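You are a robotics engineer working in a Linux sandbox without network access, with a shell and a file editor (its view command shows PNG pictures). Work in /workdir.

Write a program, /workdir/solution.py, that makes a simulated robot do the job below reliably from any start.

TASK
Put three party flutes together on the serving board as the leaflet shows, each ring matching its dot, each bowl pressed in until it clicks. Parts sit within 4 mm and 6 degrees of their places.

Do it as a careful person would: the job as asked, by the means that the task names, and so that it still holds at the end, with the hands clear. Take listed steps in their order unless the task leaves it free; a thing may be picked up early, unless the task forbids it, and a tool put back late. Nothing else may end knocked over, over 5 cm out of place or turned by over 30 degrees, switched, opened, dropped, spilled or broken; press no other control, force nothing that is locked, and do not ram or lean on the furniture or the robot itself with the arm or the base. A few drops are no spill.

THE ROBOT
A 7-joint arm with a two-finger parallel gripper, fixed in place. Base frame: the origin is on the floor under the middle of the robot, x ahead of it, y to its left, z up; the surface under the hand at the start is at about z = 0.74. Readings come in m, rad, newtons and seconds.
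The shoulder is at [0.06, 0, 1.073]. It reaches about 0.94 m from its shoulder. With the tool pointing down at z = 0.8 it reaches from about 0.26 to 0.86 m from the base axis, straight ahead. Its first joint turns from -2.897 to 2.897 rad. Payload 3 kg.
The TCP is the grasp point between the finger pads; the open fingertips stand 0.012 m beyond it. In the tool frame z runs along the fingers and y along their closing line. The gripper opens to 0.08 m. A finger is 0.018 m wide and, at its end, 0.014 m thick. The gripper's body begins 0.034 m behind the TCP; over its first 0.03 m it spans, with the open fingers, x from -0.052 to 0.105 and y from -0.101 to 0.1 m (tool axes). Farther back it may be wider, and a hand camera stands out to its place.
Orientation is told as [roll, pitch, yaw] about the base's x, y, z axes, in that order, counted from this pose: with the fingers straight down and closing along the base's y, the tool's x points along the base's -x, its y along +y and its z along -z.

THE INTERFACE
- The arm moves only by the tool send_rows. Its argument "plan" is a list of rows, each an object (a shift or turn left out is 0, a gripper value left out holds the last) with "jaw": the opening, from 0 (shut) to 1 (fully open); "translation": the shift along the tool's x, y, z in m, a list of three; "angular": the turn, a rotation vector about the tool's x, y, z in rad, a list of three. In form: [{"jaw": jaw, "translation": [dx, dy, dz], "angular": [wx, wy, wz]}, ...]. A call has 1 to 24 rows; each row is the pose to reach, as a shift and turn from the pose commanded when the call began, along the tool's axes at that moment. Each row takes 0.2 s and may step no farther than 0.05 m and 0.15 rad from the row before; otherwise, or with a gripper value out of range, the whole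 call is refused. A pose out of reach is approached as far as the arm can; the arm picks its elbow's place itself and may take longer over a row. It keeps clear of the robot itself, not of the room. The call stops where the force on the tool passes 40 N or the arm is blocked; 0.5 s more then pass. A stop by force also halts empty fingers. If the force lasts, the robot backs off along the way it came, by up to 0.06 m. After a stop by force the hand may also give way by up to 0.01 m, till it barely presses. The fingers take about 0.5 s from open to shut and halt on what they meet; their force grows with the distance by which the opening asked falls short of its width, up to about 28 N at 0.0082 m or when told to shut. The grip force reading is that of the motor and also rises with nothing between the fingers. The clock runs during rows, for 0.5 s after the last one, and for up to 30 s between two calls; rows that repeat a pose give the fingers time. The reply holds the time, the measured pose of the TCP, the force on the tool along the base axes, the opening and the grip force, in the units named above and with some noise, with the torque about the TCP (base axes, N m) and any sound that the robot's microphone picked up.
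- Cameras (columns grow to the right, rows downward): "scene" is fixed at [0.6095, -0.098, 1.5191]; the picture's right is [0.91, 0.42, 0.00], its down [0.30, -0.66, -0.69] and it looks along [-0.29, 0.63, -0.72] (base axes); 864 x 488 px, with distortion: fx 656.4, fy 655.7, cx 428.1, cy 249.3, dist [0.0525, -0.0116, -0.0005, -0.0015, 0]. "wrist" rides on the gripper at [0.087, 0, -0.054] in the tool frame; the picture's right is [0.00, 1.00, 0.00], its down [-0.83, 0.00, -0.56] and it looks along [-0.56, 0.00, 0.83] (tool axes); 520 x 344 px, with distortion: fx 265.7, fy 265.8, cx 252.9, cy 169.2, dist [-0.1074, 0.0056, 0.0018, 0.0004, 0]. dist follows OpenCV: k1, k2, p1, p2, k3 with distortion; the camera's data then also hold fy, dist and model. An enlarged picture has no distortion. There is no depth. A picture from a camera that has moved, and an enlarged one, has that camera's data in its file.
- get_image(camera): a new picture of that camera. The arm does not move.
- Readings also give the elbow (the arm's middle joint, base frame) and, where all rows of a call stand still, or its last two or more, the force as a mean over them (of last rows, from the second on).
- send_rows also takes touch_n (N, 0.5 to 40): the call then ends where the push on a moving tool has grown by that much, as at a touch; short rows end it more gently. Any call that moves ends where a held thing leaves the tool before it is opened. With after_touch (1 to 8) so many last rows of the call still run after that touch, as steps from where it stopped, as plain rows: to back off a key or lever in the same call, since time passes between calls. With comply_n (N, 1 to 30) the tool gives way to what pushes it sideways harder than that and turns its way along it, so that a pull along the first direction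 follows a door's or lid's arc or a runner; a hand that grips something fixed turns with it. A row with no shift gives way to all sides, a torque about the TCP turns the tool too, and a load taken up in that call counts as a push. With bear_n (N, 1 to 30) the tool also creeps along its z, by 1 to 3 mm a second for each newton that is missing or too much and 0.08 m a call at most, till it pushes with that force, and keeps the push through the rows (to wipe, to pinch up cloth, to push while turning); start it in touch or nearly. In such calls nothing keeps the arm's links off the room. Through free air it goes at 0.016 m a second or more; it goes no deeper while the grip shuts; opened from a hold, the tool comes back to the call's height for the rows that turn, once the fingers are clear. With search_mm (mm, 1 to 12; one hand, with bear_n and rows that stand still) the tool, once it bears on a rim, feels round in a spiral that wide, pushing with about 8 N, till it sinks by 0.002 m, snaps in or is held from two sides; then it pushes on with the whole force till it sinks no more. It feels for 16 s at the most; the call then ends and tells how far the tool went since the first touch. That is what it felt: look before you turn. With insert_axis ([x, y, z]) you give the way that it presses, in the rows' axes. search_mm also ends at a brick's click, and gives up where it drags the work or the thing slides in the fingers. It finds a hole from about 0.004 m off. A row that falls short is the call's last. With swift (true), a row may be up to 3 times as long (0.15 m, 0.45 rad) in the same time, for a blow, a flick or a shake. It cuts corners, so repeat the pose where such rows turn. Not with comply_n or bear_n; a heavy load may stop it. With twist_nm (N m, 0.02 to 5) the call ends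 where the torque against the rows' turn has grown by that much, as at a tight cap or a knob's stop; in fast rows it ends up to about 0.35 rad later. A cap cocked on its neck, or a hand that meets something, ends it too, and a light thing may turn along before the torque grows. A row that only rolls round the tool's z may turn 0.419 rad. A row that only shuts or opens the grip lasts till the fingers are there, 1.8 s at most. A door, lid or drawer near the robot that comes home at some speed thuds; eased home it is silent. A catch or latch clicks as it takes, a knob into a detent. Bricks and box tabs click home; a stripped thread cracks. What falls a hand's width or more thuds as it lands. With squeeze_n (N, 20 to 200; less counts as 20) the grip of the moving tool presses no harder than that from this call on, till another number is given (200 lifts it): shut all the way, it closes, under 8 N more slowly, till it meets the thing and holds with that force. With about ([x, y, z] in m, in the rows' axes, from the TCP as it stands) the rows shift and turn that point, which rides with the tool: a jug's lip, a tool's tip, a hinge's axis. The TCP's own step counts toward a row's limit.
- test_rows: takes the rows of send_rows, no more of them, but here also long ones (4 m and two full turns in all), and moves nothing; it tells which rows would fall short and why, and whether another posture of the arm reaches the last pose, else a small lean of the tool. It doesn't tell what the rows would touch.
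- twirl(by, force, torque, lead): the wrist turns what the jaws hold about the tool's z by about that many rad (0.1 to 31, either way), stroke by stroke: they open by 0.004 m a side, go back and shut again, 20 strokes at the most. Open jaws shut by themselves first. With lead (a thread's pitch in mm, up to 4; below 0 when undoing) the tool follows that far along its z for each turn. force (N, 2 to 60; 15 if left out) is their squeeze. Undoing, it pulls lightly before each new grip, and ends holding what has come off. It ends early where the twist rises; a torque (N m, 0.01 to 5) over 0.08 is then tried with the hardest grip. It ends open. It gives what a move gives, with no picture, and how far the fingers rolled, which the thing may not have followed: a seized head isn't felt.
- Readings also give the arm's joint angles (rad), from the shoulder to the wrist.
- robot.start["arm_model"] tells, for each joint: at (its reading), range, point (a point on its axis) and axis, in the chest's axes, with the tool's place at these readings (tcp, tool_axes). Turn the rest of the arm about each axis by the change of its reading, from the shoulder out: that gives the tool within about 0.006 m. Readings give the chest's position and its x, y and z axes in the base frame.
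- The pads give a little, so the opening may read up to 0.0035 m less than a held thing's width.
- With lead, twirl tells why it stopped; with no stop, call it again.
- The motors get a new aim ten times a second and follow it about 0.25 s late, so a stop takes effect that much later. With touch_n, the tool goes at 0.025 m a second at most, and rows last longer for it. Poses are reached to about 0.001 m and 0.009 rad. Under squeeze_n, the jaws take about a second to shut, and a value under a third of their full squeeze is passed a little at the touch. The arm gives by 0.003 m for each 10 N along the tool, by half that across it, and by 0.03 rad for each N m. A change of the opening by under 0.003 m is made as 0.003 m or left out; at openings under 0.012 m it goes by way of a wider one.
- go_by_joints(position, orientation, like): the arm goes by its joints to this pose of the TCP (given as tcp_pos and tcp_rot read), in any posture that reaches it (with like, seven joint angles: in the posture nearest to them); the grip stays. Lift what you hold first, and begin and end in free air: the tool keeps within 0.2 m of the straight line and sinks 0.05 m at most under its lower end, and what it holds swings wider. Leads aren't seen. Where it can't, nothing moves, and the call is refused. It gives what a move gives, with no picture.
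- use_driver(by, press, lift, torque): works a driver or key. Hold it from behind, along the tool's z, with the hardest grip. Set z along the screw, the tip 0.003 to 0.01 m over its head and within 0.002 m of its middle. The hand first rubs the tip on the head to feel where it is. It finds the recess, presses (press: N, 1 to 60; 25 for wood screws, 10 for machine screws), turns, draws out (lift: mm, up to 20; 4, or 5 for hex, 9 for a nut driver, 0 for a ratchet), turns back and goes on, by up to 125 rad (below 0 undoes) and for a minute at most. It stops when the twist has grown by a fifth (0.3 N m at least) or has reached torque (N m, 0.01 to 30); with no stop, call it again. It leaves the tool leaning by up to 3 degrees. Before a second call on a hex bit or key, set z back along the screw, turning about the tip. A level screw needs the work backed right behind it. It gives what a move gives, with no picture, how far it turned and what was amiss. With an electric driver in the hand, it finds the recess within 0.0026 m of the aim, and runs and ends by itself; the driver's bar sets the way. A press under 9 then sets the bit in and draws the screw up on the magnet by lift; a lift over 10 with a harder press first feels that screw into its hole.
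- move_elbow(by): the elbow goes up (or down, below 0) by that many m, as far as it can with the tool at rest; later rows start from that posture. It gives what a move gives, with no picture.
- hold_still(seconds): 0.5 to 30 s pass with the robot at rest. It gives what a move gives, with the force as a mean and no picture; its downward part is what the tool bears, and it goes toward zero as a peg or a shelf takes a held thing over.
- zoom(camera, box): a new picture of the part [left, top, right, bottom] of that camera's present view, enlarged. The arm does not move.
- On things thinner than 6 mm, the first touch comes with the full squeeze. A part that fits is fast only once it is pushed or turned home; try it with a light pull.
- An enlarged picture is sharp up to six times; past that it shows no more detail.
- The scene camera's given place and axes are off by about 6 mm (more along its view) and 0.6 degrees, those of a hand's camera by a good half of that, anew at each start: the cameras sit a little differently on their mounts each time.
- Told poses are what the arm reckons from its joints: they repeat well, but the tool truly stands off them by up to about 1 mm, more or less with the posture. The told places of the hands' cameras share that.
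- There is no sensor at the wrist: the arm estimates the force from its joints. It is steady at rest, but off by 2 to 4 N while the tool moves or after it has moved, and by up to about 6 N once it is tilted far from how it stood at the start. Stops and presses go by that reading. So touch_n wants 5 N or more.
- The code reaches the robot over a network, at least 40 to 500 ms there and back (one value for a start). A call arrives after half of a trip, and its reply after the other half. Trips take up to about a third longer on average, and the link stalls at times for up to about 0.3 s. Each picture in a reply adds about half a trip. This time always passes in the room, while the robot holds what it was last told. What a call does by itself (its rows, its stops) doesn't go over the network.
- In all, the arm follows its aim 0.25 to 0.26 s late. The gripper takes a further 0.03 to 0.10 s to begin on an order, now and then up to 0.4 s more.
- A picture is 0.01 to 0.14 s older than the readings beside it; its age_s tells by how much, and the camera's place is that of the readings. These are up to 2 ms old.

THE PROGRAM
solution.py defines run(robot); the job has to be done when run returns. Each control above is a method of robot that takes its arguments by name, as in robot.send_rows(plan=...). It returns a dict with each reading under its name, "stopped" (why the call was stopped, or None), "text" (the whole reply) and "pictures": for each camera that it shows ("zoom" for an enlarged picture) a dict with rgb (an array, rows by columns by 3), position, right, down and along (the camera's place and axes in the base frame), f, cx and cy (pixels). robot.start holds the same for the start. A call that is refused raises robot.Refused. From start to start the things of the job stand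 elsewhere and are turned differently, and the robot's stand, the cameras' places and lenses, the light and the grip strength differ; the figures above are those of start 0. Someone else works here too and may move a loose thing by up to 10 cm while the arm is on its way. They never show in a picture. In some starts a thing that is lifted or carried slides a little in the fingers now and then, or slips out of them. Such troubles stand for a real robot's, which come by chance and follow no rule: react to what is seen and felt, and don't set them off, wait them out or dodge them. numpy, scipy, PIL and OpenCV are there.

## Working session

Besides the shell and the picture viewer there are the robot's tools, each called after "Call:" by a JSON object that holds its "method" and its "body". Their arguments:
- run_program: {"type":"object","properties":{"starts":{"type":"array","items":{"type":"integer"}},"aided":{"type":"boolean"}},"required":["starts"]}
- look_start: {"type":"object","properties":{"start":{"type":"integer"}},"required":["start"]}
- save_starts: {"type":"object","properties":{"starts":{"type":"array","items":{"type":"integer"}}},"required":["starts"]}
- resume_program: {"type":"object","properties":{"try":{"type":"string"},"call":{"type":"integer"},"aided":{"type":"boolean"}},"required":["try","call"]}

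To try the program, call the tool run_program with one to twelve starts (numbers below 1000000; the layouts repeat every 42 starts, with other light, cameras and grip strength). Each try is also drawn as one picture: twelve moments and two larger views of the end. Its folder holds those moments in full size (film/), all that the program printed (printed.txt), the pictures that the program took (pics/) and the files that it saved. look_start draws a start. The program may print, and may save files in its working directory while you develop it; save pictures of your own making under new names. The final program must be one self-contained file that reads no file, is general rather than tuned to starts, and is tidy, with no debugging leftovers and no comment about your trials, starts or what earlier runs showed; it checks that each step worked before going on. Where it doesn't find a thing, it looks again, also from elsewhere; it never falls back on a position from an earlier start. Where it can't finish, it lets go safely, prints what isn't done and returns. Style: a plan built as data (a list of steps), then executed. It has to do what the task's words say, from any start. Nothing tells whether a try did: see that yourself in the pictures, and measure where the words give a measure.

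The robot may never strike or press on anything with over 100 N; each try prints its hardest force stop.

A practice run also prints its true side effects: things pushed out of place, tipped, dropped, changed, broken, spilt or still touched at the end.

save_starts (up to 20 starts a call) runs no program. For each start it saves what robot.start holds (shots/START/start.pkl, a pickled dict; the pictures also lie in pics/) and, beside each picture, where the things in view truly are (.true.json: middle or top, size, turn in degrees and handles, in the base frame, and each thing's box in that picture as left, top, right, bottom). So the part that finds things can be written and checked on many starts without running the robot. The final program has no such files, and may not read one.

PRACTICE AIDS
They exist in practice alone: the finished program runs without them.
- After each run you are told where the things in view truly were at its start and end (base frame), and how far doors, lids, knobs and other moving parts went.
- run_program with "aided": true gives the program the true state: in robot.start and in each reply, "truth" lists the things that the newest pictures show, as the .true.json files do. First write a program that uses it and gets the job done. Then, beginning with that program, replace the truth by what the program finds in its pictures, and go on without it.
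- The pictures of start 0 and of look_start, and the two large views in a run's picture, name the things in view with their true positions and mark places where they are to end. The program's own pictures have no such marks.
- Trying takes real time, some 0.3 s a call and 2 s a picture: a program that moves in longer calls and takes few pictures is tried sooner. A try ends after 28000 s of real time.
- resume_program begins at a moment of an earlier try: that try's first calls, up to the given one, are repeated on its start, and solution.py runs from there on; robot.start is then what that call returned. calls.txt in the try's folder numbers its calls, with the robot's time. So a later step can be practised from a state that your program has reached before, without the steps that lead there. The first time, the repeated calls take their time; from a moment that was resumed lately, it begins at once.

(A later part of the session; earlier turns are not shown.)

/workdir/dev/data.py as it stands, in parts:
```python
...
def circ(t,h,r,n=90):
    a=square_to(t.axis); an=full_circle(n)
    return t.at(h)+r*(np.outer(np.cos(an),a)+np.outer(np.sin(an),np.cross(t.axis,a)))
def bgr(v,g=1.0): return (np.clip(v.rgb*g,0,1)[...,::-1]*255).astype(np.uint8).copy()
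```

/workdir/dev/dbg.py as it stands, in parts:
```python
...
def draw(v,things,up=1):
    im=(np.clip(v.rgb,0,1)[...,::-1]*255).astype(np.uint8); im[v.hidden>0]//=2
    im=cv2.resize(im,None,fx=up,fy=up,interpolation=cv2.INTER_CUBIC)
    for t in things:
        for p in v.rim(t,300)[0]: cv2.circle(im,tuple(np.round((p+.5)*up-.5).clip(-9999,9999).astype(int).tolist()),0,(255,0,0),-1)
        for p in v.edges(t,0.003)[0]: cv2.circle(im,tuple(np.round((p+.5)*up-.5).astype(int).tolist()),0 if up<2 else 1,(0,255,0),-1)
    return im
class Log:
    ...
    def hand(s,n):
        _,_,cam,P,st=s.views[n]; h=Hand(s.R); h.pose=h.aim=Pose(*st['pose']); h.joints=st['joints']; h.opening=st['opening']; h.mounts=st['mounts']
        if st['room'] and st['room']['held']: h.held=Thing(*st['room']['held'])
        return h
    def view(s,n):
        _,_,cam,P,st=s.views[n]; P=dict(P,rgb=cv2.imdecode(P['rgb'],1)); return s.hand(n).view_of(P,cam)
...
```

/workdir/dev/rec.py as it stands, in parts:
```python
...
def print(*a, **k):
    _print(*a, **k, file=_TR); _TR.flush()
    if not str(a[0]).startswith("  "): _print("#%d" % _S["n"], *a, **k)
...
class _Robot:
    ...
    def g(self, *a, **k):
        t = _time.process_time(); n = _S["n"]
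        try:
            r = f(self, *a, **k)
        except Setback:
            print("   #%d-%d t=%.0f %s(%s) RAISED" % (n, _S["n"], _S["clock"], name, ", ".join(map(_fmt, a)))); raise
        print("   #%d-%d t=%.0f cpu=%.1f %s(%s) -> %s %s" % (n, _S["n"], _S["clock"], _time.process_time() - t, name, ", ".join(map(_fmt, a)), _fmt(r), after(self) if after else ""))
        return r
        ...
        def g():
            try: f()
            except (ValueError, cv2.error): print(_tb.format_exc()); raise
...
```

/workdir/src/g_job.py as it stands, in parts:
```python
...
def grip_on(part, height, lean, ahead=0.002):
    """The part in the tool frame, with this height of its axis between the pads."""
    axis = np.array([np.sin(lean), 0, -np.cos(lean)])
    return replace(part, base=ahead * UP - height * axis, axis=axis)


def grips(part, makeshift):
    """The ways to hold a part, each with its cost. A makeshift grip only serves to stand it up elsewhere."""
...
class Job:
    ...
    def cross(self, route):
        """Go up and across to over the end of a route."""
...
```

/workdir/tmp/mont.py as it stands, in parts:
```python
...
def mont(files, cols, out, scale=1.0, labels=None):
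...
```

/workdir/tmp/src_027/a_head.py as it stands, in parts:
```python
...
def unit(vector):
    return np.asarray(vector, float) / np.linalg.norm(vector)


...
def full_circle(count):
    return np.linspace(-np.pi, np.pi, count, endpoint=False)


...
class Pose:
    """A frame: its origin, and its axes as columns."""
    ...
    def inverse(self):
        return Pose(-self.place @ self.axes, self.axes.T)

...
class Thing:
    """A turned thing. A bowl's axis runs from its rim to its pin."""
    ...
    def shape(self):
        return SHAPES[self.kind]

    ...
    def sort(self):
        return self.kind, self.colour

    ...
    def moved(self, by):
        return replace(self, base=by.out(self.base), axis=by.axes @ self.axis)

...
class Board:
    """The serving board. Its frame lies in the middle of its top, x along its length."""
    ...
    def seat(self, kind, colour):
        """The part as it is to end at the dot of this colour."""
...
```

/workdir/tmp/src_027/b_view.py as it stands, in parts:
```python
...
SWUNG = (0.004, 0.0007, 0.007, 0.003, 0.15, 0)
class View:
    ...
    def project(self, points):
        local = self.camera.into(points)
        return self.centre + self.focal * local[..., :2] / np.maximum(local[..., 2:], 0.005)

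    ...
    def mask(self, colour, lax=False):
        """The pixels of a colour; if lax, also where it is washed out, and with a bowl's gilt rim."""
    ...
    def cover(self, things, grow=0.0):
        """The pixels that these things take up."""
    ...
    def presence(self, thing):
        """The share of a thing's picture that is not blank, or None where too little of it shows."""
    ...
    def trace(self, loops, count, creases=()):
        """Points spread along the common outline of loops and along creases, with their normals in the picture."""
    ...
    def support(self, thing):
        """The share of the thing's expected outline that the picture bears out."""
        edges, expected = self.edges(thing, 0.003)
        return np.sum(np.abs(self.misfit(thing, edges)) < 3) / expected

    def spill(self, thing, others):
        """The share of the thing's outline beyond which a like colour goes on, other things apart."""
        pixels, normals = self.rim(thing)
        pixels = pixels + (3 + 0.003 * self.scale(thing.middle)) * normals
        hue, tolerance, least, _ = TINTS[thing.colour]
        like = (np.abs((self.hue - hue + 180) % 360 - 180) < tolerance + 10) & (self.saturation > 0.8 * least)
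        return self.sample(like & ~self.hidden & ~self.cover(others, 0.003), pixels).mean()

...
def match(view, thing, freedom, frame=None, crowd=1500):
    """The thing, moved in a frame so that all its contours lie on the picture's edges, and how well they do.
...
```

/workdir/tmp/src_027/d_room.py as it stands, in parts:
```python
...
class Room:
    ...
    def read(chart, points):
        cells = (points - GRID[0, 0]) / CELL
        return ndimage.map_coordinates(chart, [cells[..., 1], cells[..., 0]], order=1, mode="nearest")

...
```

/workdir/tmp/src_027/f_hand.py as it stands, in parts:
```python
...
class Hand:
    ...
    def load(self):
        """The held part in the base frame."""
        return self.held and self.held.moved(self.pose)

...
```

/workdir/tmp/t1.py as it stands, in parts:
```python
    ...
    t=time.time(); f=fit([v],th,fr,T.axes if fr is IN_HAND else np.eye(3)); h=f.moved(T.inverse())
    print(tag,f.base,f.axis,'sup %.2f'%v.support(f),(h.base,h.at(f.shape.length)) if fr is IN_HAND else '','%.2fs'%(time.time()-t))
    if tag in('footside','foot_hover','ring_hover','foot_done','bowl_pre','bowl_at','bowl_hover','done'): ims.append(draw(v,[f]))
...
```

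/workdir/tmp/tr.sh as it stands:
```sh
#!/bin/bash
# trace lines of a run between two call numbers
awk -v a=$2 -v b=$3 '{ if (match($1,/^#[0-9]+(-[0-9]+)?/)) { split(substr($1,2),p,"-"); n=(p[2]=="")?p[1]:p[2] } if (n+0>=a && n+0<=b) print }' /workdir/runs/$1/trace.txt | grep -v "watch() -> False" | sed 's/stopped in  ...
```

```bash
cd /workdir; cp -r src tmp/src_028; for d in runs/028*; do echo -n "$(basename $d):$(grep -c 'heard=snap' $d/trace.txt) "; done; echo; bash tmp/tr.sh 028_start120 215 400 160 | grep -v "sits(" | head -70; echo; bash tmp/tr.sh 028_start111 96 112 160; echo;  bash tmp/tr.sh 028_start117 185 212 160| grep -v "sits("
```

```text
028_start110:3 028_start111:3 028_start112:3 028_start113:3 028_start114:3 028_start115:3 028_start116:3 028_start117:3 028_start118:3 028_start119:3 028_start120:3 028_start121:3 
#181-216 t=362 cpu=4.5 fit_part(bowl, red) -> None 
#216-216 t=362 cpu=0.5 plan([48], 0.0800) -> Route(joints=False n=24 rise=6 z=[ 0.97  0.26 -0.  ]) 
#216-229 t=388 cpu=1.5 pick([1 bowl], [1 bowl]) -> True w=0.0438 q=[ 1.39  0.72 -0.14  2.33 -2.11  1.45 -0.04]
#229-229 t=388 cpu=0.7 plan([48]) -> Route(joints=False n=51 rise=2 z=[ 0.  1. -0.]) 
#236-237 t=409 cpu=0.8 check_grip() -> None bowl/pink@[-0.0627 -0.     -0.0123]^[0.988 0.    0.155]
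#238 stop=row 2: TOUCH heard=None F=[-1.2, -1.3, -1.9]
#229-239 t=413 carry([1 bowl], 0.0170) RAISED
#216-239 t=413 fit_part(bowl, teal) RAISED
put the bowl at the teal dot: the hand met something on its way
#239-239 t=413 cpu=0.4 plan([48]) -> Route(joints=False n=8 rise=0 z=[ 0.    0.99 -0.15]) 
#243-244 t=418 cpu=0.7 check_grip() -> None bowl/pink@[-0.0629 -0.     -0.013 ]^[0.988 0.    0.154]
#245 stop=row 1: TOUCH heard=None F=[-0.2, -1.4, -2.7]
#239-246 t=422 carry([1 bowl], 0.0170) RAISED
#239-246 t=422 fit_part(bowl, teal) RAISED
put the bowl at the teal dot: the hand met something on its way
#246-246 t=422 cpu=0.4 plan([48]) -> Route(joints=False n=7 rise=0 z=[ 0.    0.99 -0.15]) 
#250-251 t=427 cpu=0.8 check_grip() -> None bowl/pink@[-0.0621  0.     -0.0131]^[ 0.988 -0.     0.152]
#246-255 t=433 cpu=1.2 carry([1 bowl], 0.0170) -> bowl/pink@[0.3868 0.5883 0.9237]^[-0. -0. -1.] q=[ 0.51  0.65  0.45  2.02  2.29  0.83 -2.93]
#256 stop=row 3: TOUCH heard=None F=[-1.1, -1.7, -1.3]
#255-256 t=434 cpu=0.0 lower(bowl/pink@[0.3868 0.5883 0.9237]^[-0. -0. -1.], 0.0010) -> 0.0160 [-1.1 -1.7 -1.3]
#262 stop=row 3: TOUCH heard=None F=[-1.0, -1.6, -0.6]
#261-262 t=440 cpu=0.0 lower(bowl/pink@[0.3868 0.5883 0.9237]^[-0. -0. -1.], 0.0010) -> 0.0153 [-1.  -1.6 -0.6]
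#268 stop=row 4: TOUCH heard=None F=[-0.4, -1.8, 0.6]
#267-268 t=447 cpu=0.0 lower(bowl/pink@[0.3868 0.5883 0.9237]^[-0. -0. -1.], 0.0010) -> 0.0137 [-0.4 -1.8  0.6]
#273 stop=row 4: TOUCH heard=None F=[-0.9, -2.4, -0.5]
#272-273 t=452 cpu=0.0 lower(bowl/pink@[0.3868 0.5883 0.9237]^[-0. -0. -1.], 0.0010) -> 0.0134 [-0.9 -2.4 -0.5]
#278 stop=row 4: TOUCH heard=None F=[-1.1, -2.5, 0.6]
#277-278 t=458 cpu=0.0 lower(bowl/pink@[0.3868 0.5883 0.9237]^[-0. -0. -1.], 0.0010) -> 0.0127 [-1.1 -2.5  0.6]
#282 stop=row 4: TOUCH heard=None F=[-0.4, -1.6, -0.3]
#281-282 t=462 cpu=0.0 lower(bowl/pink@[0.3868 0.5883 0.9237]^[-0. -0. -1.], 0.0010) -> 0.0141 [-0.4 -1.6 -0.3]
#288 stop=row 3: TOUCH heard=None F=[-0.5, -2.3, -2.5]
#287-288 t=468 cpu=0.0 lower(bowl/pink@[0.3868 0.5883 0.9237]^[-0. -0. -1.], 0.0010) -> 0.0160 [-0.5 -2.3 -2.5]
#294 stop=row 4: TOUCH heard=None F=[0.0, -2.4, -1.1]
#293-294 t=475 cpu=0.0 lower(bowl/pink@[0.3868 0.5883 0.9237]^[-0. -0. -1.], 0.0010) -> 0.0148 [ 0.  -2.4 -1.1]
#300 stop=row 5: TOUCH heard=None F=[-1.0, -2.9, -0.5]
#299-300 t=482 cpu=0.0 lower(bowl/pink@[0.3868 0.5883 0.9237]^[-0. -0. -1.], 0.0010) -> 0.0088 [-1.  -2.9 -0.5]
#306 stop=row 4: TOUCH heard=None F=[-0.2, -1.0, 1.1]
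#305-306 t=488 cpu=0.0 lower(bowl/pink@[0.3868 0.5883 0.9237]^[-0. -0. -1.], 0.0010) -> 0.0139 [-0.2 -1.   1.1]
#311 stop=row 4: TOUCH heard=None F=[-0.5, -2.0, 0.8]
#310-311 t=494 cpu=0.0 lower(bowl/pink@[0.3868 0.5883 0.9237]^[-0. -0. -1.], 0.0010) -> 0.0134 [-0.5 -2.   0.8]
#317 stop=row 4: TOUCH heard=None F=[-0.4, -0.9, -0.2]
#316-317 t=501 cpu=0.0 lower(bowl/pink@[0.3868 0.5883 0.9237]^[-0. -0. -1.], 0.0010) -> 0.0143 [-0.4 -0.9 -0.2]
#323 stop=row 3: TOUCH heard=None F=[-0.6, -1.0, -1.9]
#322-323 t=507 cpu=0.0 lower(bowl/pink@[0.3868 0.5883 0.9237]^[-0. -0. -1.], 0.0010) -> 0.0163 [-0.6 -1.  -1.9]
#329 stop=row 4: TOUCH heard=None F=[-1.6, -1.1, 0.1]
#328-329 t=514 cpu=0.0 lower(bowl/pink@[0.3868 0.5883 0.9237]^[-0. -0. -1.], 0.0010) -> 0.0131 [-1.6 -1.1  0.1]
#334 stop=row 3: TOUCH heard=None F=[0.3, -0.8, 0.8]
#333-334 t=519 cpu=0.0 lower(bowl/pink@[0.3868 0.5883 0.9237]^[-0. -0. -1.], 0.0010) -> 0.0146 [ 0.3 -0.8  0.8]
#339 stop=row 4: TOUCH heard=None F=[0.5, -1.0, -0.7]
#338-339 t=525 cpu=0.0 lower(bowl/pink@[0.3868 0.5883 0.9237]^[-0. -0. -1.], 0.0010) -> 0.0139 [ 0.5 -1.  -0.7]
#345 stop=row 3: TOUCH heard=None F=[-0.9, -1.9, -0.2]
#344-345 t=531 cpu=0.0 lower(bowl/pink@[0.3868 0.5883 0.9237]^[-0. -0. -1.], 0.0010) -> 0.0154 [-0.9 -1.9 -0.2]
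#348 stop=row 4: TOUCH heard=None F=[0.5, 0.1, -1.4]
#347-348 t=535 cpu=0.0 lower(bowl/pink@[0.3868 0.5883 0.9237]^[-0. -0. -1.], 0.0010) -> 0.0108 [ 0.5  0.1 -1.4]
#354 stop=row 3: TOUCH heard=None F=[-1.6, -1.8, 0.0]
#353-354 t=542 cpu=0.0 lower(bowl/pink@[0.3868 0.5883 0.9237]^[-0. -0. -1.], 0.0010) -> 0.0158 [-1.6 -1.8  0. ]
#355-355 t=543 cpu=2.3 plan([608]) -> Route(joints=False n=28 rise=0 z=[ 0.15  0.   -0.99]) 
#360-361 t=555 cpu=1.0 check_grip() -> None bowl/pink@[-0.0622 -0.     -0.014 ]^[0.989 0.    0.151]
#355-365 t=560 cpu=3.5 carry([36 bowl], 0.0060) -> bowl/pink@[0.065  0.59   0.7637]^[ 1. -0.  0.] q=[ 1.67  0.65 -0.19  2.04 -0.13  0.43 -1.5 ]
#366 stop=row 2: the force on the tool passed its limit at 40 N (the readings are from after the stop); the commanded pose is now the measured one heard=None F=
#365-366 t=561 cpu=0.0 lower(bowl/pink@[0.065  0.59   0.7637]^[ 1. -0.  0.], 0.0120) -> 0.0064 [-1.   0.2 -0.7]
#367 stop=None heard=thud F=[-0.9, -0.1, -0.7]
#355-377 t=572 cpu=3.8 put_aside() -> None 
#246-377 t=572 fit_part(bowl, teal) RAISED
put the bowl at the teal dot: the bowl did not go into its place
#377-377 t=572 cpu=0.2 plan([100]) -> Route(joints=False n=26 rise=5 z=[-0.22 -0.23 -0.95]) 
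#377-382 t=582 cpu=2.7 inspect_board() -> None board [0.3816 0.5838 0.7577] -43.04 ('red', 'teal', 'purple')
#382-382 t=582 cpu=0.1 plan([100]) -> Route(joints=False n=4 rise=0 z=[-0.17 -0.27 -0.95]) 
#385-385 t=588 cpu=0.2 plan([100]) -> Route(joints=False n=12 rise=0 z=[ 0.04 -0.06 -1.  ]) 
#388-388 t=593 cpu=0.2 plan([100]) -> Route(joints=False n=15 rise=1 z=[-0.07 -0.03 -1.  ]) 

#98-98 t=140 cpu=0.4 sits(view, ('foot', 'purple')) -> True 
#73-98 t=140 cpu=4.6 fit_part(foot, purple) -> None 
#98-98 t=140 cpu=0.3 plan([168], 0.0500) -> None 
#98-98 t=140 cpu=0.3 pick([1 ring], [7 ring]) -> False w=0.0315 q=[ 0.97  0.6  -0.04  1.83 -0.22  0.89 -0.74]
#98-98 t=140 fit_part(ring, red) RAISED
put the ring at the red dot: the ring cannot be got at
#98-98 t=140 cpu=0.2 plan([100]) -> Route(joints=False n=11 rise=5 z=[-0.22 -0.24 -0.95]) 
#98-102 t=149 cpu=0.7 search([('ring', 'red')]) -> None 
bowl/pink@[0.367  0.3591 0.7398]^[0. 0. 1.]
bowl/pink@[0.4996 0.3198 0.7398]^[0. 0. 1.]
bowl/pink@[0.5638 0.3664 0.7398]^[0. 0. 1.]
ring/red@[0.7535 0.3265 0.7398]^[0. 0. 1.]
ring/teal@[0.1347 0.5183 0.7398]^[0. 0. 1.]
ring/purple@[0.3781 0.6644 0.7398]^[0. 0. 1.]
#102-102 t=149 cpu=0.7 plan([168], 0.0500) -> Route(joints=False n=13 rise=0 z=[-0. -0. -1.]) 
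#102-111 t=164 cpu=1.6 pick([1 ring], [7 ring]) -> True w=0.0293 q=[ 0.52  1.15 -0.12  1.07  0.14  0.93 -0.67]
#111-111 t=164 cpu=0.4 plan([48]) -> Route(joints=False n=27 rise=2 z=[-0.  0. -1.]) 

#180-192 t=380 cpu=1.8 pick([3 bowl], [1 bowl]) -> True w=0.0432 q=[-0.22  1.04 -0.43  1.73  1.91  1.81  0.5 ]
#192-192 t=380 cpu=0.8 plan([48]) -> Route(joints=False n=46 rise=1 z=[0.61 0.79 0.  ]) 
#198-199 t=396 cpu=0.9 check_grip() -> None bowl/pink@[-0.0835 -0.     -0.0035]^[ 1.    -0.    -0.015]
#199-199 t=396 cpu=0.2 plan([48]) -> None 
#192-199 t=396 cpu=2.0 carry([1 bowl], 0.0170) -> None q=[ 0.55  0.45 -0.44  2.47  2.39  1.5  -2.83]
#199-199 t=396 cpu=0.6 plan([608]) -> Route(joints=False n=28 rise=0 z=[ 0.38  0.92 -0.02]) 
#204-205 t=414 cpu=0.8 check_grip() -> None bowl/pink@[-0.084  -0.     -0.0042]^[ 1.    -0.    -0.015]
#199-209 t=420 cpu=1.6 carry([36 bowl], 0.0060) -> bowl/pink@[0.5    0.38   0.7397]^[0. 0. 1.] q=[0.34 0.63 0.16 2.31 2.41 1.34 0.06]
#210 stop=row 4: TOUCH heard=None F=[1.0, 0.3, 0.8]
#209-210 t=422 cpu=0.0 lower(bowl/pink@[0.5    0.38   0.7397]^[0. 0. 1.], 0.0120) -> 0.0016 [1.  0.3 0.8]
#199-212 t=425 cpu=1.7 put_aside() -> None 
#180-212 t=425 fit_part(bowl, purple) RAISED
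put the bowl at the purple dot: the bowl did not go into its place
#212-212 t=425 cpu=0.4 plan([100]) -> Route(joints=False n=49 rise=6 z=[ 0.32  0.02 -0.95]) 
```

```bash
cd /workdir && cat > tmp/t30.py <<'EOF'
exec(open('dev/data.py').read())
L=Log('028_start120'); print([ (k,L.views[k][2][0]) for k in L.views if 215<k<380])
ims=[]
for n in (237,361):
    v=L.view(n); h=L.hand(n)
    est=Thing('bowl','pink',np.array([-0.0627,0,-0.0123]),unit([0.988,0,0.155])).moved(h.pose)
    ims+= [cv2.resize(bgr(v),None,fx=1.4,fy=1.4,interpolation=cv2.INTER_CUBIC),draw(v,[est],1.4)]
mont(ims,2,'tmp/a.png')
for n in range(226,240):
    r=L.calls[n][4]; print(n,L.calls[n][2],r.get('tcp_pos'),r.get('grip_width'),r.get('ft_force'),r.get('torque'))
EOF
python3 tmp/t30.py
```

```text
[(216, 'w'), (220, 's'), (221, 'w'), (224, 'w'), (234, 's'), (237, 'w'), (241, 's'), (244, 'w'), (248, 's'), (251, 'w'), (358, 's'), (361, 'w'), (368, 'w'), (371, 'w'), (374, 'w')]
226 send_rows [0.3827, 0.425, 0.7951] 0.0801 [-0.2, 1.9, 2.8] [0.03, 0.16, -0.18]
227 send_rows [0.3837, 0.4232, 0.7943] 0.0801 [-0.4, 2.0, 3.0] [-0.01, 0.15, -0.18]
228 send_rows [0.3837, 0.4241, 0.7947] 0.0801 [-0.9, 1.7, 2.7] [-0.04, 0.15, -0.12]
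229 send_rows [0.3833, 0.4241, 0.7949] 0.0438 [-0.4, 2.1, 2.6] [0.01, 0.21, -0.21]
230 send_rows [0.3835, 0.4233, 0.8251] 0.0438 [-0.1, 2.2, 1.1] [-0.11, 0.08, -0.26]
231 send_rows [0.4386, 0.2984, 0.8499] 0.0438 [1.2, 0.0, 1.7] [0.37, 0.04, -0.08]
232 send_rows [0.2226, 0.4786, 0.8606] 0.0432 [-0.1, -3.4, -1.7] [0.13, 0.34, -0.31]
233 send_rows [0.3878, 0.5864, 0.8972] 0.0438 [-0.5, -0.4, -2.1] [0.17, 0.18, -0.04]
234 get_image None None None None
235 send_rows [0.3872, 0.5858, 0.8971] 0.0435 [-0.5, -0.4, -2.1] [0.16, 0.2, -0.05]
236 send_rows [0.3872, 0.5858, 0.8971] 0.0435 [-0.5, -0.4, -2.2] [0.18, 0.2, -0.06]
237 get_image None None None None
238 send_rows [0.3864, 0.5934, 0.8928] 0.0435 [-1.2, -1.3, -1.9] [0.17, 0.15, -0.11]
239 send_rows [0.3869, 0.5867, 0.8984] 0.0435 [-1.3, -1.3, -1.5] [0.02, 0.27, -0.15]
```

View /workdir/tmp/a.png

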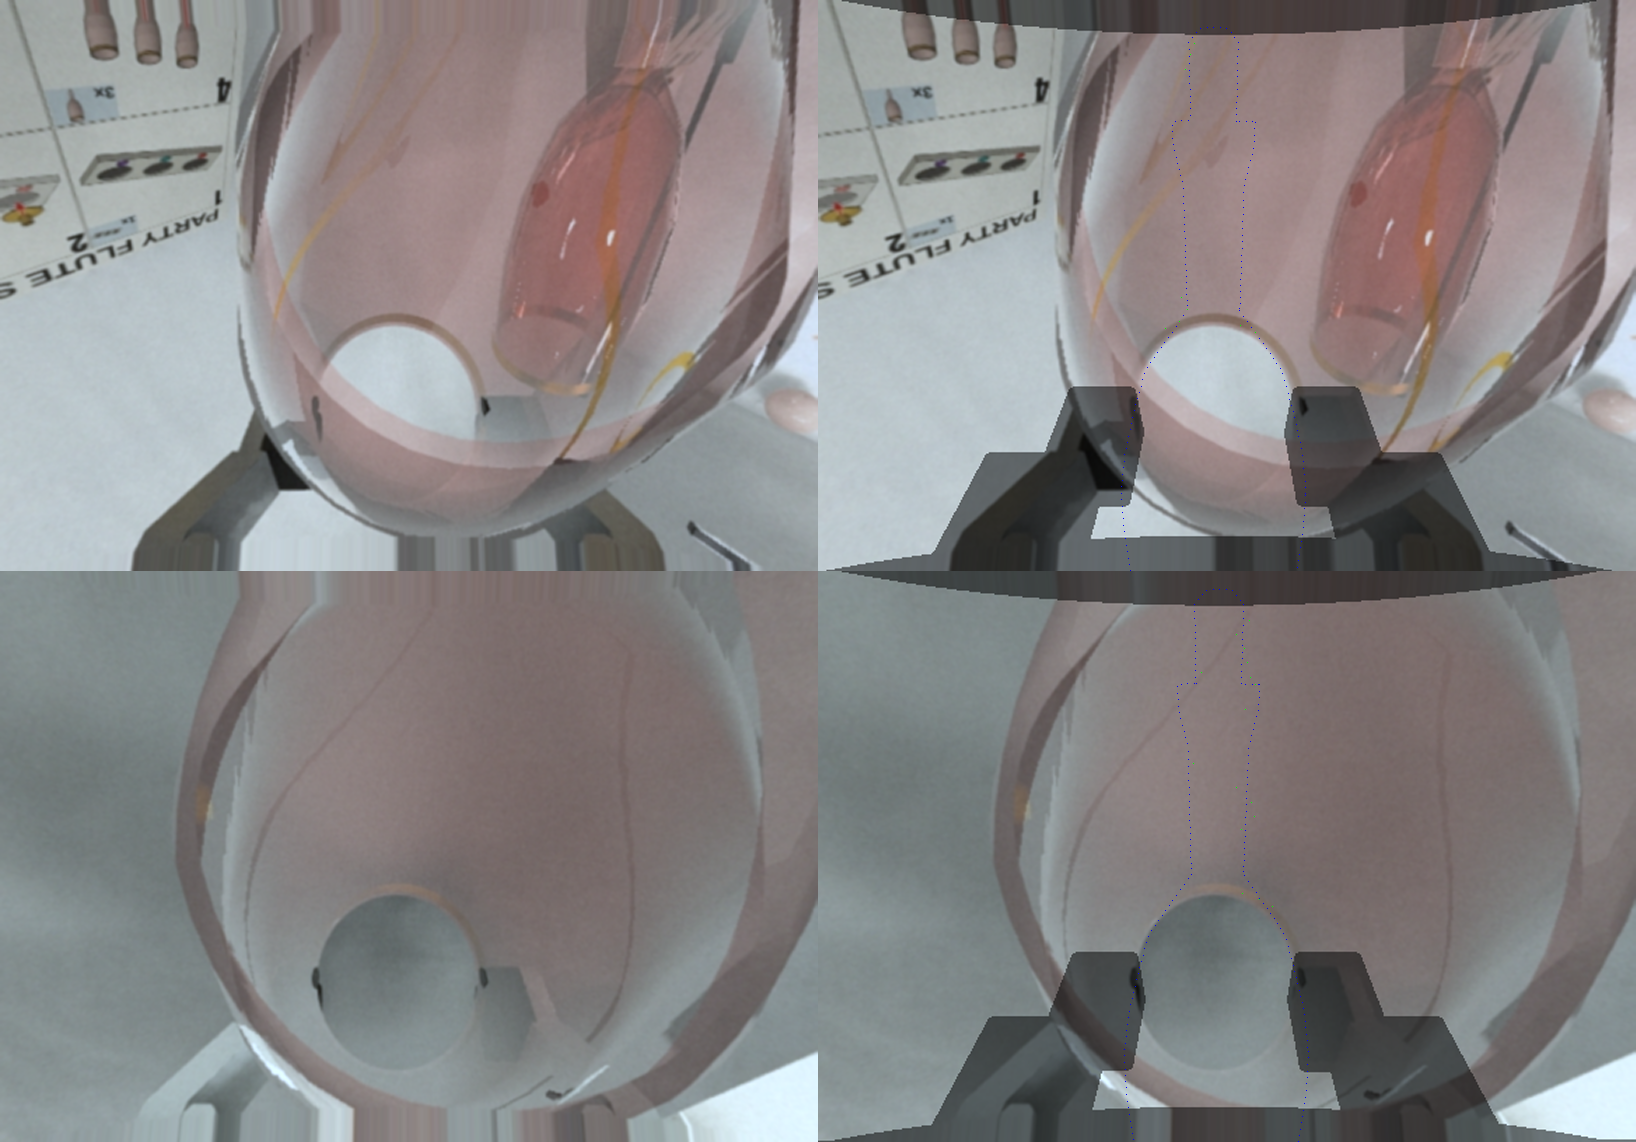

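```bash
cd /workdir && cat > tmp/t31.py <<'EOF'
exec(open('dev/data.py').read())
import re
rows=[]
for d in sorted(glob.glob('runs/02[04578]*')+glob.glob('runs/01[79]*')):
    L=Log(os.path.basename(d))
    for m in re.finditer(r'#\d+-(\d+) .* check_grip\(\) -> None (\w+)/(\w+)@\[(.*?)\]\^\[(.*?)\]',open(d+'/trace.txt').read()):
        n=int(m[1]); g=Thing(m[2],m[3],np.array(m[4].split(),float),unit(np.array(m[5].split(),float)))
        v=L.view(n); h=L.hand(n); st=L.views[n][4]['room']
        bd=Board(Pose(*st['board'][:2]),st['board'][2]); others=[Thing(*t) for t in st['loose']]+[bd.seat(*s) for s in st['seated']]+bd.dots
        t=g.moved(h.pose)
        rows.append((d[5:],n,g.kind,g.base,g.axis,v.support(t),v.spill(t,others),v.presence(t) or -1,h.opening))
pickle.dump(rows,open('tmp/grips.pkl','wb'))
for k in ('foot','ring','bowl'):
    R=[r for r in rows if r[2]==k]; A=np.array([r[5:8] for r in R])
    print(k,len(R)); print(np.percentile(A,[0,1,5,50,95,99,100],axis=0).T)
    for r in sorted(R,key=lambda r:r[5]-r[6])[:8]: print('   ',r[:2],r[3],r[4],np.round(r[5:],3))
B=[r for r in rows if r[2]=='bowl' and r[4][0]>0.9]
print(np.sort(np.round([-1000*r[3][0]-55 for r in B]).astype(int)))
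print(np.sort(np.round([1000*r[3][2]-25 for r in rows if r[2]=='foot' and r[4][2]<-0.95]).astype(int)))
EOF
time python3 tmp/t31.py; sed -n '/def cover/,/def misfit/p' src/b_view.py
```

```text
foot 242
[[ 0.15    0.3068  0.4076  0.7288  0.9661  0.9932  1.    ]
 [ 0.      0.      0.      0.      0.0101  0.0193  0.0862]
 [-1.     -1.     -1.     -1.      0.9998  1.      1.    ]]
    ('024_start72', 75) [-0.0005  0.      0.0261] [ 0. -0. -1.] [ 0.15   0.01  -1.     0.015]
    ('025_start88', 91) [0.0055 0.     0.024 ] [-0.2399 -0.     -0.9708] [ 0.278  0.019 -1.     0.016]
    ('025_start103', 90) [ 0.006  -0.      0.0242] [-0.2501  0.     -0.9682] [0.3   0.009 0.972 0.015]
    ('024_start89', 43) [0.0007 0.     0.0247] [-0. -0. -1.] [0.317 0.    0.995 0.015]
    ('017_start43', 40) [-0.0006  0.      0.0244] [ 0.006 -0.    -1.   ] [0.322 0.    0.995 0.016]
    ('025_start86', 67) [0.0001 0.     0.0249] [ 0.  0. -1.] [0.333 0.    0.911 0.016]
    ('028_start112', 62) [-0.0002 -0.      0.0244] [ 0. -0. -1.] [ 0.35   0.01  -1.     0.016]
    ('024_start45', 98) [-0.0003  0.      0.0255] [ 0.002 -0.    -1.   ] [ 0.356  0.    -1.     0.016]
ring 243
[[ 0.3626  0.6348  0.8543  0.989   1.      1.      1.    ]
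 [ 0.      0.      0.      0.      0.      0.      0.1344]
 [-1.     -1.     -1.      0.8838  0.997   1.      1.    ]]
    ('019_start59', 177) [-0.0107  0.      0.0116] [ 0.717 -0.    -0.697] [0.363 0.    0.976 0.029]
    ('025_start107', 133) [0.0037 0.     0.0148] [-0.2479 -0.     -0.9688] [0.578 0.    0.998 0.03 ]
    ('025_start102', 179) [ 0.0035 -0.      0.0166] [-0.2439  0.     -0.9698] [ 0.625  0.    -1.     0.029]
    ('025_start103', 172) [ 0.0035 -0.      0.0157] [-0.2451 -0.     -0.9695] [0.648 0.    0.999 0.03 ]
    ('017_start50', 143) [ 0.0063 -0.      0.0156] [-0.4332  0.     -0.9013] [0.796 0.134 1.    0.03 ]
    ('017_start44', 115) [0.0034 0.     0.0149] [-0.2449  0.     -0.9696] [0.703 0.    0.992 0.03 ]
    ('025_start86', 113) [ 0.0031 -0.      0.015 ] [-0.247  0.    -0.969] [0.733 0.    0.993 0.03 ]
    ('025_start108', 136) [ 0.0037 -0.      0.016 ] [-0.2449  0.     -0.9696] [0.772 0.    1.    0.03 ]
bowl 285
[[ 0.0727  0.1426  0.3266  0.8065  0.9464  0.985   1.    ]
 [ 0.      0.      0.      0.0088  0.0582  0.2688  0.454 ]
 [-1.     -1.     -1.      0.9042  0.9465  0.9595  0.9683]]
    ('028_start120', 237) [-0.0627 -0.     -0.0123] [0.9879 0.     0.155 ] [0.127 0.454 0.508 0.044]
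    ('028_start120', 244) [-0.0629 -0.     -0.013 ] [0.9881 0.     0.154 ] [0.177 0.408 0.55  0.044]
    ('028_start120', 251) [-0.0621  0.     -0.0131] [ 0.9884 -0.      0.1521] [ 0.129  0.268 -1.     0.044]
    ('028_start120', 361) [-0.0622 -0.     -0.014 ] [0.9885 0.     0.1509] [ 0.145  0.273 -1.     0.044]
    ('020_start71', 970) [-0.0575 -0.     -0.001 ] [ 1.    -0.     0.004] [0.203 0.147 0.818 0.044]
    ('020_start71', 963) [-0.0557  0.      0.002 ] [ 1.    -0.     0.003] [0.18  0.124 0.852 0.044]
    ('020_start71', 1019) [-0.0525  0.      0.0164] [ 0.9615 -0.     -0.2749] [0.073 0.013 0.768 0.044]
    ('020_start71', 1046) [-0.056  -0.      0.0031] [ 1.    -0.    -0.002] [0.18  0.109 0.854 0.043]
[-27  -4  -3  -2  -1  -1  -1  -1  -1  -1  -1  -1  -1  -1  -1  -1  -1  -1  -1  -1  -1  -1  -1  -1  -1  -1  -1  -1  -1  -1  -1  -1  -1  -1  -1  -1  -1  -1   0   0   0   0   0   0   0   0   0   0   0
   0   0   0   0   0   0   0   0   0   0   0   0   0   0   0   0   0   0   0   0   0   0   0   0   0   0   0   0   0   0   0   0   0   0   0   0   0   0   0   0   0   0   0   0   0   0   0   0   0
   0   0   0   0   0   0   0   0   0   0   0   0   0   0   0   0   0   0   0   0   0   0   0   0   0   0   0   0   0   0   0   0   0   0   0   0   0   0   0   0   0   0   0   0   0   0   0   0   0
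   0   0   0   0   0   0   0   0   0   0   0   0   1   1   1   1   1   1   1   1   1   1   1   1   1   1   1   1   1   1   1   1   1   1   1   1   1   1   1   1   1   1   1   1   1   1   1   1   1
   1   1   1   1   1   1   1   1   1   1   1   1   1   2   2   2   2   2   2   2   2   2   2   2   2   2   2   2   2   2   2   2   2   2   2   2   2   2   2   2   2   2   2   2   2   2   2   2   2
   3   3   3   3   3   3   3   3   3   3   3   4   5   7   7   8   8  28  29  32  34  62  62]
[-2 -2 -2 -2 -2 -1 -1 -1 -1 -1 -1 -1 -1 -1 -1 -1 -1 -1 -1 -1 -1 -1 -1 -1 -1 -1 -1 -1 -1 -1 -1 -1  0  0  0  0  0  0  0  0  0  0  0  0  0  0  0  0  0  0  0  0  0  0  0  0  0  0  0  0  0  0  0  0  0  0
  0  0  0  0  0  0  0  0  0  0  0  0  0  0  0  0  0  0  0  0  0  0  0  0  0  0  0  0  0  0  0  0  0  0  0  0  0  0  0  0  0  0  0  0  0  0  0  0  0  0  0  0  0  0  0  0  0  0  0  0  1  1  1  1  1  1
  1  1  1  1  1  1  1  1  1  1  1  1  1  1  1  1  1  1  1  1  1  1  1  1  1  1  1  1  1  1  1  1  1  1  1  1  1  1  1  1  1  1  1  1  1  1  1  1  1  1  1  1  1  1  1  1  1  1  1  1  1  1  1  1  1  1
  1  1  1  1  1  1  2  2  2  2  2  2  2  2  2  2  2  2  2  2  2  2  2  2  2  3  5  7]
    def cover(self, things, grow=0.0):
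        """The pixels that these things take up."""
        mask = np.zeros_like(self.hidden)
        for thing in things:
            if self.depth(thing.middle) > 0.03:
                for polygon in self.outlines(thing):
                    paint(mask, polygon, grow=np.ceil(grow * self.scale(thing.middle)))
        return mask

    def presence(self, thing):
        """The share of a thing's picture that is not blank, or None where too little of it shows."""
        if self.shows(self.project(np.vstack(thing.surface(8)))).mean() < 0.7:
            return None
        covered = self.cover([thing]) > self.hidden
        if covered.sum() < 20:
            return None
        return np.mean((self.saturation[covered] > 0.1) | (self.value[covered] < 0.2))

    def trace(self, loops, count, creases=()):
        """Points spread along the common outline of loops and along creases, with their normals in the picture."""
        polygons = [self.project(loop) for loop in (*loops, *creases)]
        spacing = sum(cv2.arcLength(polygon.astype(np.float32), True) for polygon in polygons) / count
        points, normals = [], []
        for index, (loop, polygon) in enumerate(zip((*loops, *creases), polygons)):
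            run_up = np.r_[0, np.cumsum(np.linalg.norm(np.roll(polygon, -1, axis=0) - polygon, axis=1))]
            marks = np.arange(0, run_up[-1] - 1e-6, spacing)
            spots = np.column_stack([np.interp(marks, run_up, np.r_[column, column[0]]) for column in loop.T])
            kept = (outside(polygons[:len(loops)], self.project(spots)) > -0.2) | (index >= len(loops))
            points.append(spots[kept])
            normals.append(edge_normals(polygon)[np.searchsorted(run_up, marks[kept], "right") - 1])
        return np.vstack(points), np.vstack(normals)

    def rim(self, thing, count=140):
        """Pixels along a thing's expected outline, with their outward normals."""
        points, normals = self.trace(self.loops(thing), count)
        return self.project(points), normals

    @cached_property
    def grain(self):
        """How sharply the colour changes at each pixel, as a vector at twice the angle of that change."""
        slopes = 8 * (cv2.Scharr(self.rgb, -1, 1, 0) + 1j * cv2.Scharr(self.rgb, -1, 0, 1))
        grain = (slopes ** 2).sum(2) / ((np.abs(slopes) ** 2).sum(2) + 1) ** 0.75 * (1 - self.hidden)
        return np.dstack([grain.real, grain.imag]).astype(np.float32)

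    def agreement(self, points, normals, blur):
        """For each row of points on a contour, how well they lie on edges that run the same way."""
        pixels = self.project(points).astype(np.float32)
        grain = cv2.remap(cv2.GaussianBlur(self.grain, (0, 0), blur), pixels, None, cv2.INTER_LINEAR)
        twice = (normals @ [1, 1j]) ** 2
        return (grain[..., 0] * twice.real + grain[..., 1] * twice.imag).mean(-1)

    def tint(self, points, colour):
        """For each row of points, the share of those in view that show a colour."""
        layers = np.dstack([self.mask(colour, lax=True) & ~self.hidden, 1 - self.hidden])
        tinted, shown = cv2.remap(layers, self.project(points).astype(np.float32), None, cv2.INTER_NEAREST).sum(1).T
        return tinted / np.maximum(shown, 1)

    def edges(self, thing, reach):
        """Where the thing's colour ends near its expected outline, and how much of that outline shows."""
        pixels, normals = self.rim(thing)
        shown = self.shows(pixels)
        pixels, normals = pixels[shown], normals[shown]
        if len(pixels) < 8:
            return np.zeros((0, 2)), len(shown)
        span = max(reach * self.scale(thing.middle), 3.0)
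        steps = np.arange(-span - 2, span + 2.1, 0.5)
        lines = pixels[:, None] + steps[:, None] * normals[:, None]
        tinted = self.sample(self.mask(thing.colour, lax=True), lines)
        colours = np.stack([self.sample(channel, lines) for channel in cv2.split(self.rgb)], axis=-1)
        contrast = np.linalg.norm(ndimage.gaussian_filter1d(colours, 1.0, axis=1, order=1), axis=-1)
        ending = -ndimage.gaussian_filter1d(tinted, 4.0, axis=1, order=1, mode="nearest")
        fitting = (ending > 0.045) & self.shows(lines) & (np.abs(steps) <= span)
        merit = fitting * np.sqrt(contrast) * (np.abs(ending) / (1 + (steps / span) ** 2)) ** 0.3
        rows = np.flatnonzero(fitting.any(1))
        best = merit[rows].argmax(1)
        before, peak, after = (contrast[rows, best + k] for k in (-1, 0, 1))
        fine = np.clip(0.5 * (after - before) / np.maximum(2 * peak - before - after, 1e-6), -1.5, 1.5)
        return pixels[rows] + (steps[best] + 0.5 * fine)[:, None] * normals[rows], max(shown.sum(), 0.3 * len(shown))

    def misfit(self, thing, edges):
real	0m17.602s
user	0m16.291s
sys	0m1.752s
```

```bash
cd /workdir && cat > tmp/t32.py <<'EOF'
exec(open('dev/data.py').read())
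rows=pickle.load(open('tmp/grips.pkl','rb'))
B=[r for r in rows if r[2]=='bowl' and r[0]!='020_start71']
for r in B:
    if r[5]<0.5 or (r[4][0]>0.9 and abs(r[3][0]+0.055)>0.0065): print(r[:2],r[3],r[4],np.round(r[5:],3))
ims=[]
L=Log('028_start120')
for n in (234,358):
    v=L.view(n); h=L.hand(n); c=v.project(h.pose.place).astype(int)
    im=bgr(v); im[v.hidden>0]=(im[v.hidden>0]*0.6).astype(np.uint8); im=np.pad(im,((120,120),(120,120),(0,0)))[c[1]:c[1]+240,c[0]:c[0]+240]
    ims.append(cv2.resize(im,None,fx=2.2,fy=2.2,interpolation=cv2.INTER_CUBIC))
mont(ims,2,'tmp/a.png')
EOF
python3 tmp/t32.py
```

```text
('017_start42', 248) [-0.056   0.      0.0012] [1. 0. 0.] [ 0.352  0.    -1.     0.044]
('017_start54', 234) [-0.057  -0.      0.0024] [ 1.    -0.    -0.003] [0.483 0.009 0.893 0.043]
('019_start57', 312) [-0.1168  0.      0.0008] [1.    0.    0.003] [ 0.521  0.    -1.     0.009]
('019_start60', 277) [-0.1169 -0.      0.0013] [ 1.     0.    -0.003] [ 0.471  0.    -1.     0.01 ]
('020_start70', 204) [-0.0555 -0.      0.0028] [ 1.    -0.     0.001] [0.367 0.027 0.891 0.044]
('024_start45', 354) [-0.0868  0.      0.0077] [ 1.    -0.    -0.004] [0.406 0.044 0.854 0.036]
('024_start45', 360) [-0.0885 -0.      0.0108] [ 1.     0.    -0.003] [0.552 0.054 0.891 0.036]
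('024_start72', 283) [-0.0553  0.      0.0021] [ 1.    -0.     0.003] [0.441 0.01  0.963 0.043]
('024_start89', 227) [-0.0571 -0.      0.0039] [ 1.    -0.     0.002] [0.339 0.062 0.939 0.041]
('025_start100', 211) [-0.0282  0.     -0.0028] [0.9796 0.     0.2009] [ 0.913  0.    -1.     0.044]
('025_start103', 237) [-0.0558 -0.      0.0038] [ 1.    -0.    -0.003] [0.47  0.    0.901 0.044]
('025_start103', 244) [-0.0556 -0.      0.0038] [ 1.    -0.    -0.004] [0.388 0.    0.899 0.044]
('025_start103', 261) [-0.0565  0.      0.003 ] [ 1.    -0.    -0.003] [0.365 0.035 0.797 0.044]
('025_start103', 290) [-0.0558 -0.      0.0037] [ 1.    -0.    -0.003] [0.292 0.047 0.89  0.044]
('025_start103', 337) [-0.0554 -0.      0.0026] [ 1.    -0.    -0.004] [0.41  0.017 0.904 0.044]
('025_start103', 368) [-0.0553 -0.      0.0028] [ 1. -0.  0.] [0.172 0.096 0.872 0.044]
('025_start104', 250) [-0.0564 -0.      0.0035] [ 1.    -0.     0.001] [0.426 0.    0.904 0.043]
('025_start104', 285) [-0.0551 -0.      0.0019] [ 1. -0.  0.] [0.353 0.01  0.94  0.043]
('025_start106', 225) [-0.0542  0.      0.0027] [1. 0. 0.] [0.492 0.    0.89  0.043]
('028_start117', 199) [-0.0835 -0.     -0.0035] [ 0.9999 -0.     -0.015 ] [0.95  0.    0.942 0.038]
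('028_start117', 205) [-0.084  -0.     -0.0042] [ 0.9999 -0.     -0.015 ] [0.81  0.021 0.891 0.038]
('028_start120', 237) [-0.0627 -0.     -0.0123] [0.9879 0.     0.155 ] [0.127 0.454 0.508 0.044]
('028_start120', 244) [-0.0629 -0.     -0.013 ] [0.9881 0.     0.154 ] [0.177 0.408 0.55  0.044]
('028_start120', 251) [-0.0621  0.     -0.0131] [ 0.9884 -0.      0.1521] [ 0.129  0.268 -1.     0.044]
('028_start120', 361) [-0.0622 -0.     -0.014 ] [0.9885 0.     0.1509] [ 0.145  0.273 -1.     0.044]
```

View /workdir/tmp/a.png

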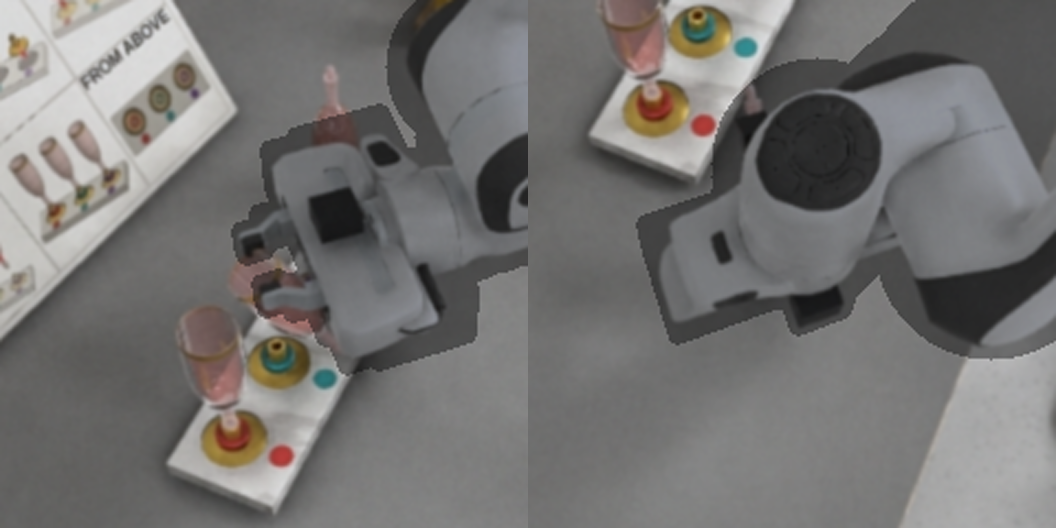

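```bash
cd /workdir && cat > tmp/t33.py <<'EOF'
exec(open('dev/data.py').read())
rows=pickle.load(open('tmp/grips.pkl','rb')); Ls={}; ims=[]
for r in rows:
    if r[5]>0.42 and not (r[2]=='bowl' and abs(r[3][0]+0.055)>0.0065 and r[4][0]>0.9): continue
    if r[0] not in Ls: Ls={r[0]:Log(r[0])}
    L=Ls[r[0]]; n=r[1]; v=L.view(n); h=L.hand(n); st=L.views[n][4]['room']
    bd=Board(Pose(*st['board'][:2]),st['board'][2]); others=[Thing(*t) for t in st['loose']]+[bd.seat(*s) for s in st['seated']]+bd.dots
    seen=replace(h.held,base=r[3],axis=r[4]).moved(h.pose)
    t=time.time()
    W=(2.0*v.mask(seen.colour)-1)*(1-v.hidden)*(1-v.cover(others,0.003))
    def ov(t): return W[v.cover([t])>0].sum()
    G=[(s*seen.shape.length,l) for s in np.linspace(0.03,0.9,10) for l in full_circle(40)]
    S=[ov(grip_on(seen,*g).moved(h.pose)) for g in G]; k=np.argmax(S)
    print(r[:3],'sup %.2f'%r[5],ov(seen),S[k],np.round(G[k],3),'%.1fs'%(time.time()-t))
    if r[0]=='028_start120' and n in (237,361):
        g=grip_on(seen,*G[k]).moved(h.pose); across=h.pose.axes[:,1]
        frame=Pose(h.pose.place,np.column_stack([np.cross(across,g.axis),across,g.axis]))
        m,s=match(v,g,SWUNG,frame); mm=m.moved(h.pose.inverse()); print('     ',mm.base,mm.axis,s,ov(m))
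        im=bgr(v); im[v.cover([g])>0,1]//=2
        for p in v.project(circ(m,0,0.0222)): cv2.circle(im,tuple(p.astype(int).tolist()),1,(0,255,0),-1)
        ims.append(im)
mont(ims,2,'tmp/a.png')
EOF
python3 tmp/t33.py
```

```text
('017_start42', 248, 'bowl') sup 0.35 15207.0 15413.0 [0.063 1.728] 0.2s
('017_start43', 40, 'foot') sup 0.32 8373.0 8520.0 [0.026 0.157] 0.1s
('019_start57', 312, 'bowl') sup 0.52 4556.0 4639.0 [0.122 1.728] 0.2s
('019_start59', 177, 'ring') sup 0.36 -258.0 0.0 [ 0.    -3.142] 0.1s
('019_start60', 277, 'bowl') sup 0.47 4118.0 4127.0 [0.122 1.728] 0.2s
('020_start70', 73, 'foot') sup 0.37 7020.0 7492.0 [0.026 0.   ] 0.1s
('020_start70', 204, 'bowl') sup 0.37 21067.0 20244.0 [0.049 1.414] 0.2s
('020_start71', 933, 'bowl') sup 0.36 3335.0 6721.0 [0.078 0.942] 0.2s
('020_start71', 963, 'bowl') sup 0.18 16873.0 17051.0 [0.063 1.414] 0.2s
('020_start71', 970, 'bowl') sup 0.20 13736.0 15718.0 [0.063 1.257] 0.2s
('020_start71', 977, 'bowl') sup 0.21 14075.0 15833.0 [0.063 1.257] 0.2s
('020_start71', 983, 'bowl') sup 0.29 -2064.0 3708.0 [0.093 0.942] 0.2s
('020_start71', 1013, 'bowl') sup 0.15 8107.0 12112.0 [0.063 1.257] 0.2s
('020_start71', 1019, 'bowl') sup 0.07 -9258.0 1957.0 [0.137 1.1  ] 0.2s
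('020_start71', 1046, 'bowl') sup 0.18 16688.0 16858.0 [0.063 1.414] 0.2s
('020_start71', 1053, 'bowl') sup 0.23 17464.0 17014.0 [0.063 1.414] 0.2s
('020_start71', 1078, 'bowl') sup 0.32 8062.0 9297.0 [ 0.005 -1.885] 0.2s
('024_start45', 98, 'foot') sup 0.36 7155.0 7408.0 [0.026 0.   ] 0.1s
('024_start45', 354, 'bowl') sup 0.41 9873.0 9331.0 [0.078 1.257] 0.2s
('024_start45', 360, 'bowl') sup 0.55 10363.0 9369.0 [0.093 1.571] 0.2s
('024_start72', 75, 'foot') sup 0.15 5740.0 6080.0 [0.026 0.   ] 0.1s
('024_start75', 96, 'foot') sup 0.40 8268.0 8749.0 [ 0.026 -0.157] 0.1s
('024_start89', 43, 'foot') sup 0.32 7507.0 7655.0 [0.026 0.   ] 0.1s
('024_start89', 227, 'bowl') sup 0.34 22962.0 22217.0 [0.063 1.571] 0.2s
('025_start100', 67, 'foot') sup 0.37 7382.0 7823.0 [0.026 0.   ] 0.1s
('025_start100', 211, 'bowl') sup 0.91 30456.0 29912.0 [0.019 2.042] 0.2s
('025_start103', 42, 'foot') sup 0.38 6703.0 6958.0 [0.026 0.   ] 0.1s
('025_start103', 90, 'foot') sup 0.30 6168.0 6709.0 [ 0.026 -0.157] 0.1s
('025_start103', 244, 'bowl') sup 0.39 17981.0 17999.0 [0.063 1.885] 0.2s
('025_start103', 261, 'bowl') sup 0.37 12654.0 13892.0 [0.078 0.157] 0.2s
('025_start103', 290, 'bowl') sup 0.29 19672.0 18491.0 [0.063 1.728] 0.2s
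('025_start103', 337, 'bowl') sup 0.41 20635.0 19453.0 [0.063 1.728] 0.2s
('025_start103', 368, 'bowl') sup 0.17 19214.0 18562.0 [0.063 1.728] 0.2s
('025_start104', 285, 'bowl') sup 0.35 12071.0 11725.0 [0.078 0.314] 0.2s
('025_start86', 67, 'foot') sup 0.33 7962.0 8118.0 [0.026 0.   ] 0.1s
('025_start88', 91, 'foot') sup 0.28 5949.0 6401.0 [ 0.026 -0.157] 0.1s
('028_start112', 62, 'foot') sup 0.35 8812.0 9008.0 [0.026 0.157] 0.1s
('028_start117', 199, 'bowl') sup 0.95 13178.0 12407.0 [0.093 1.728] 0.2s
('028_start117', 205, 'bowl') sup 0.81 11095.0 11377.0 [0.093 1.728] 0.2s
('028_start119', 66, 'foot') sup 0.41 8973.0 9283.0 [0.029 0.157] 0.1s
('028_start120', 237, 'bowl') sup 0.13 -599.0 17336.0 [ 0.137 -1.414] 0.2s
      [ 0.1178 -0.0002  0.0206] [-0.9929  0.0003 -0.1188] 0.9069765152909621 14511.0
('028_start120', 244, 'bowl') sup 0.18 -3463.0 9369.0 [ 0.137 -0.628] 0.2s
('028_start120', 251, 'bowl') sup 0.13 -14081.0 1621.0 [ 0.137 -0.314] 0.2s
('028_start120', 361, 'bowl') sup 0.15 -20207.0 0.0 [ 0.122 -2.985] 0.2s
      [ 0.0191  0.     -0.1186] [-0.1564  0.      0.9877] 0.0 0.0
```

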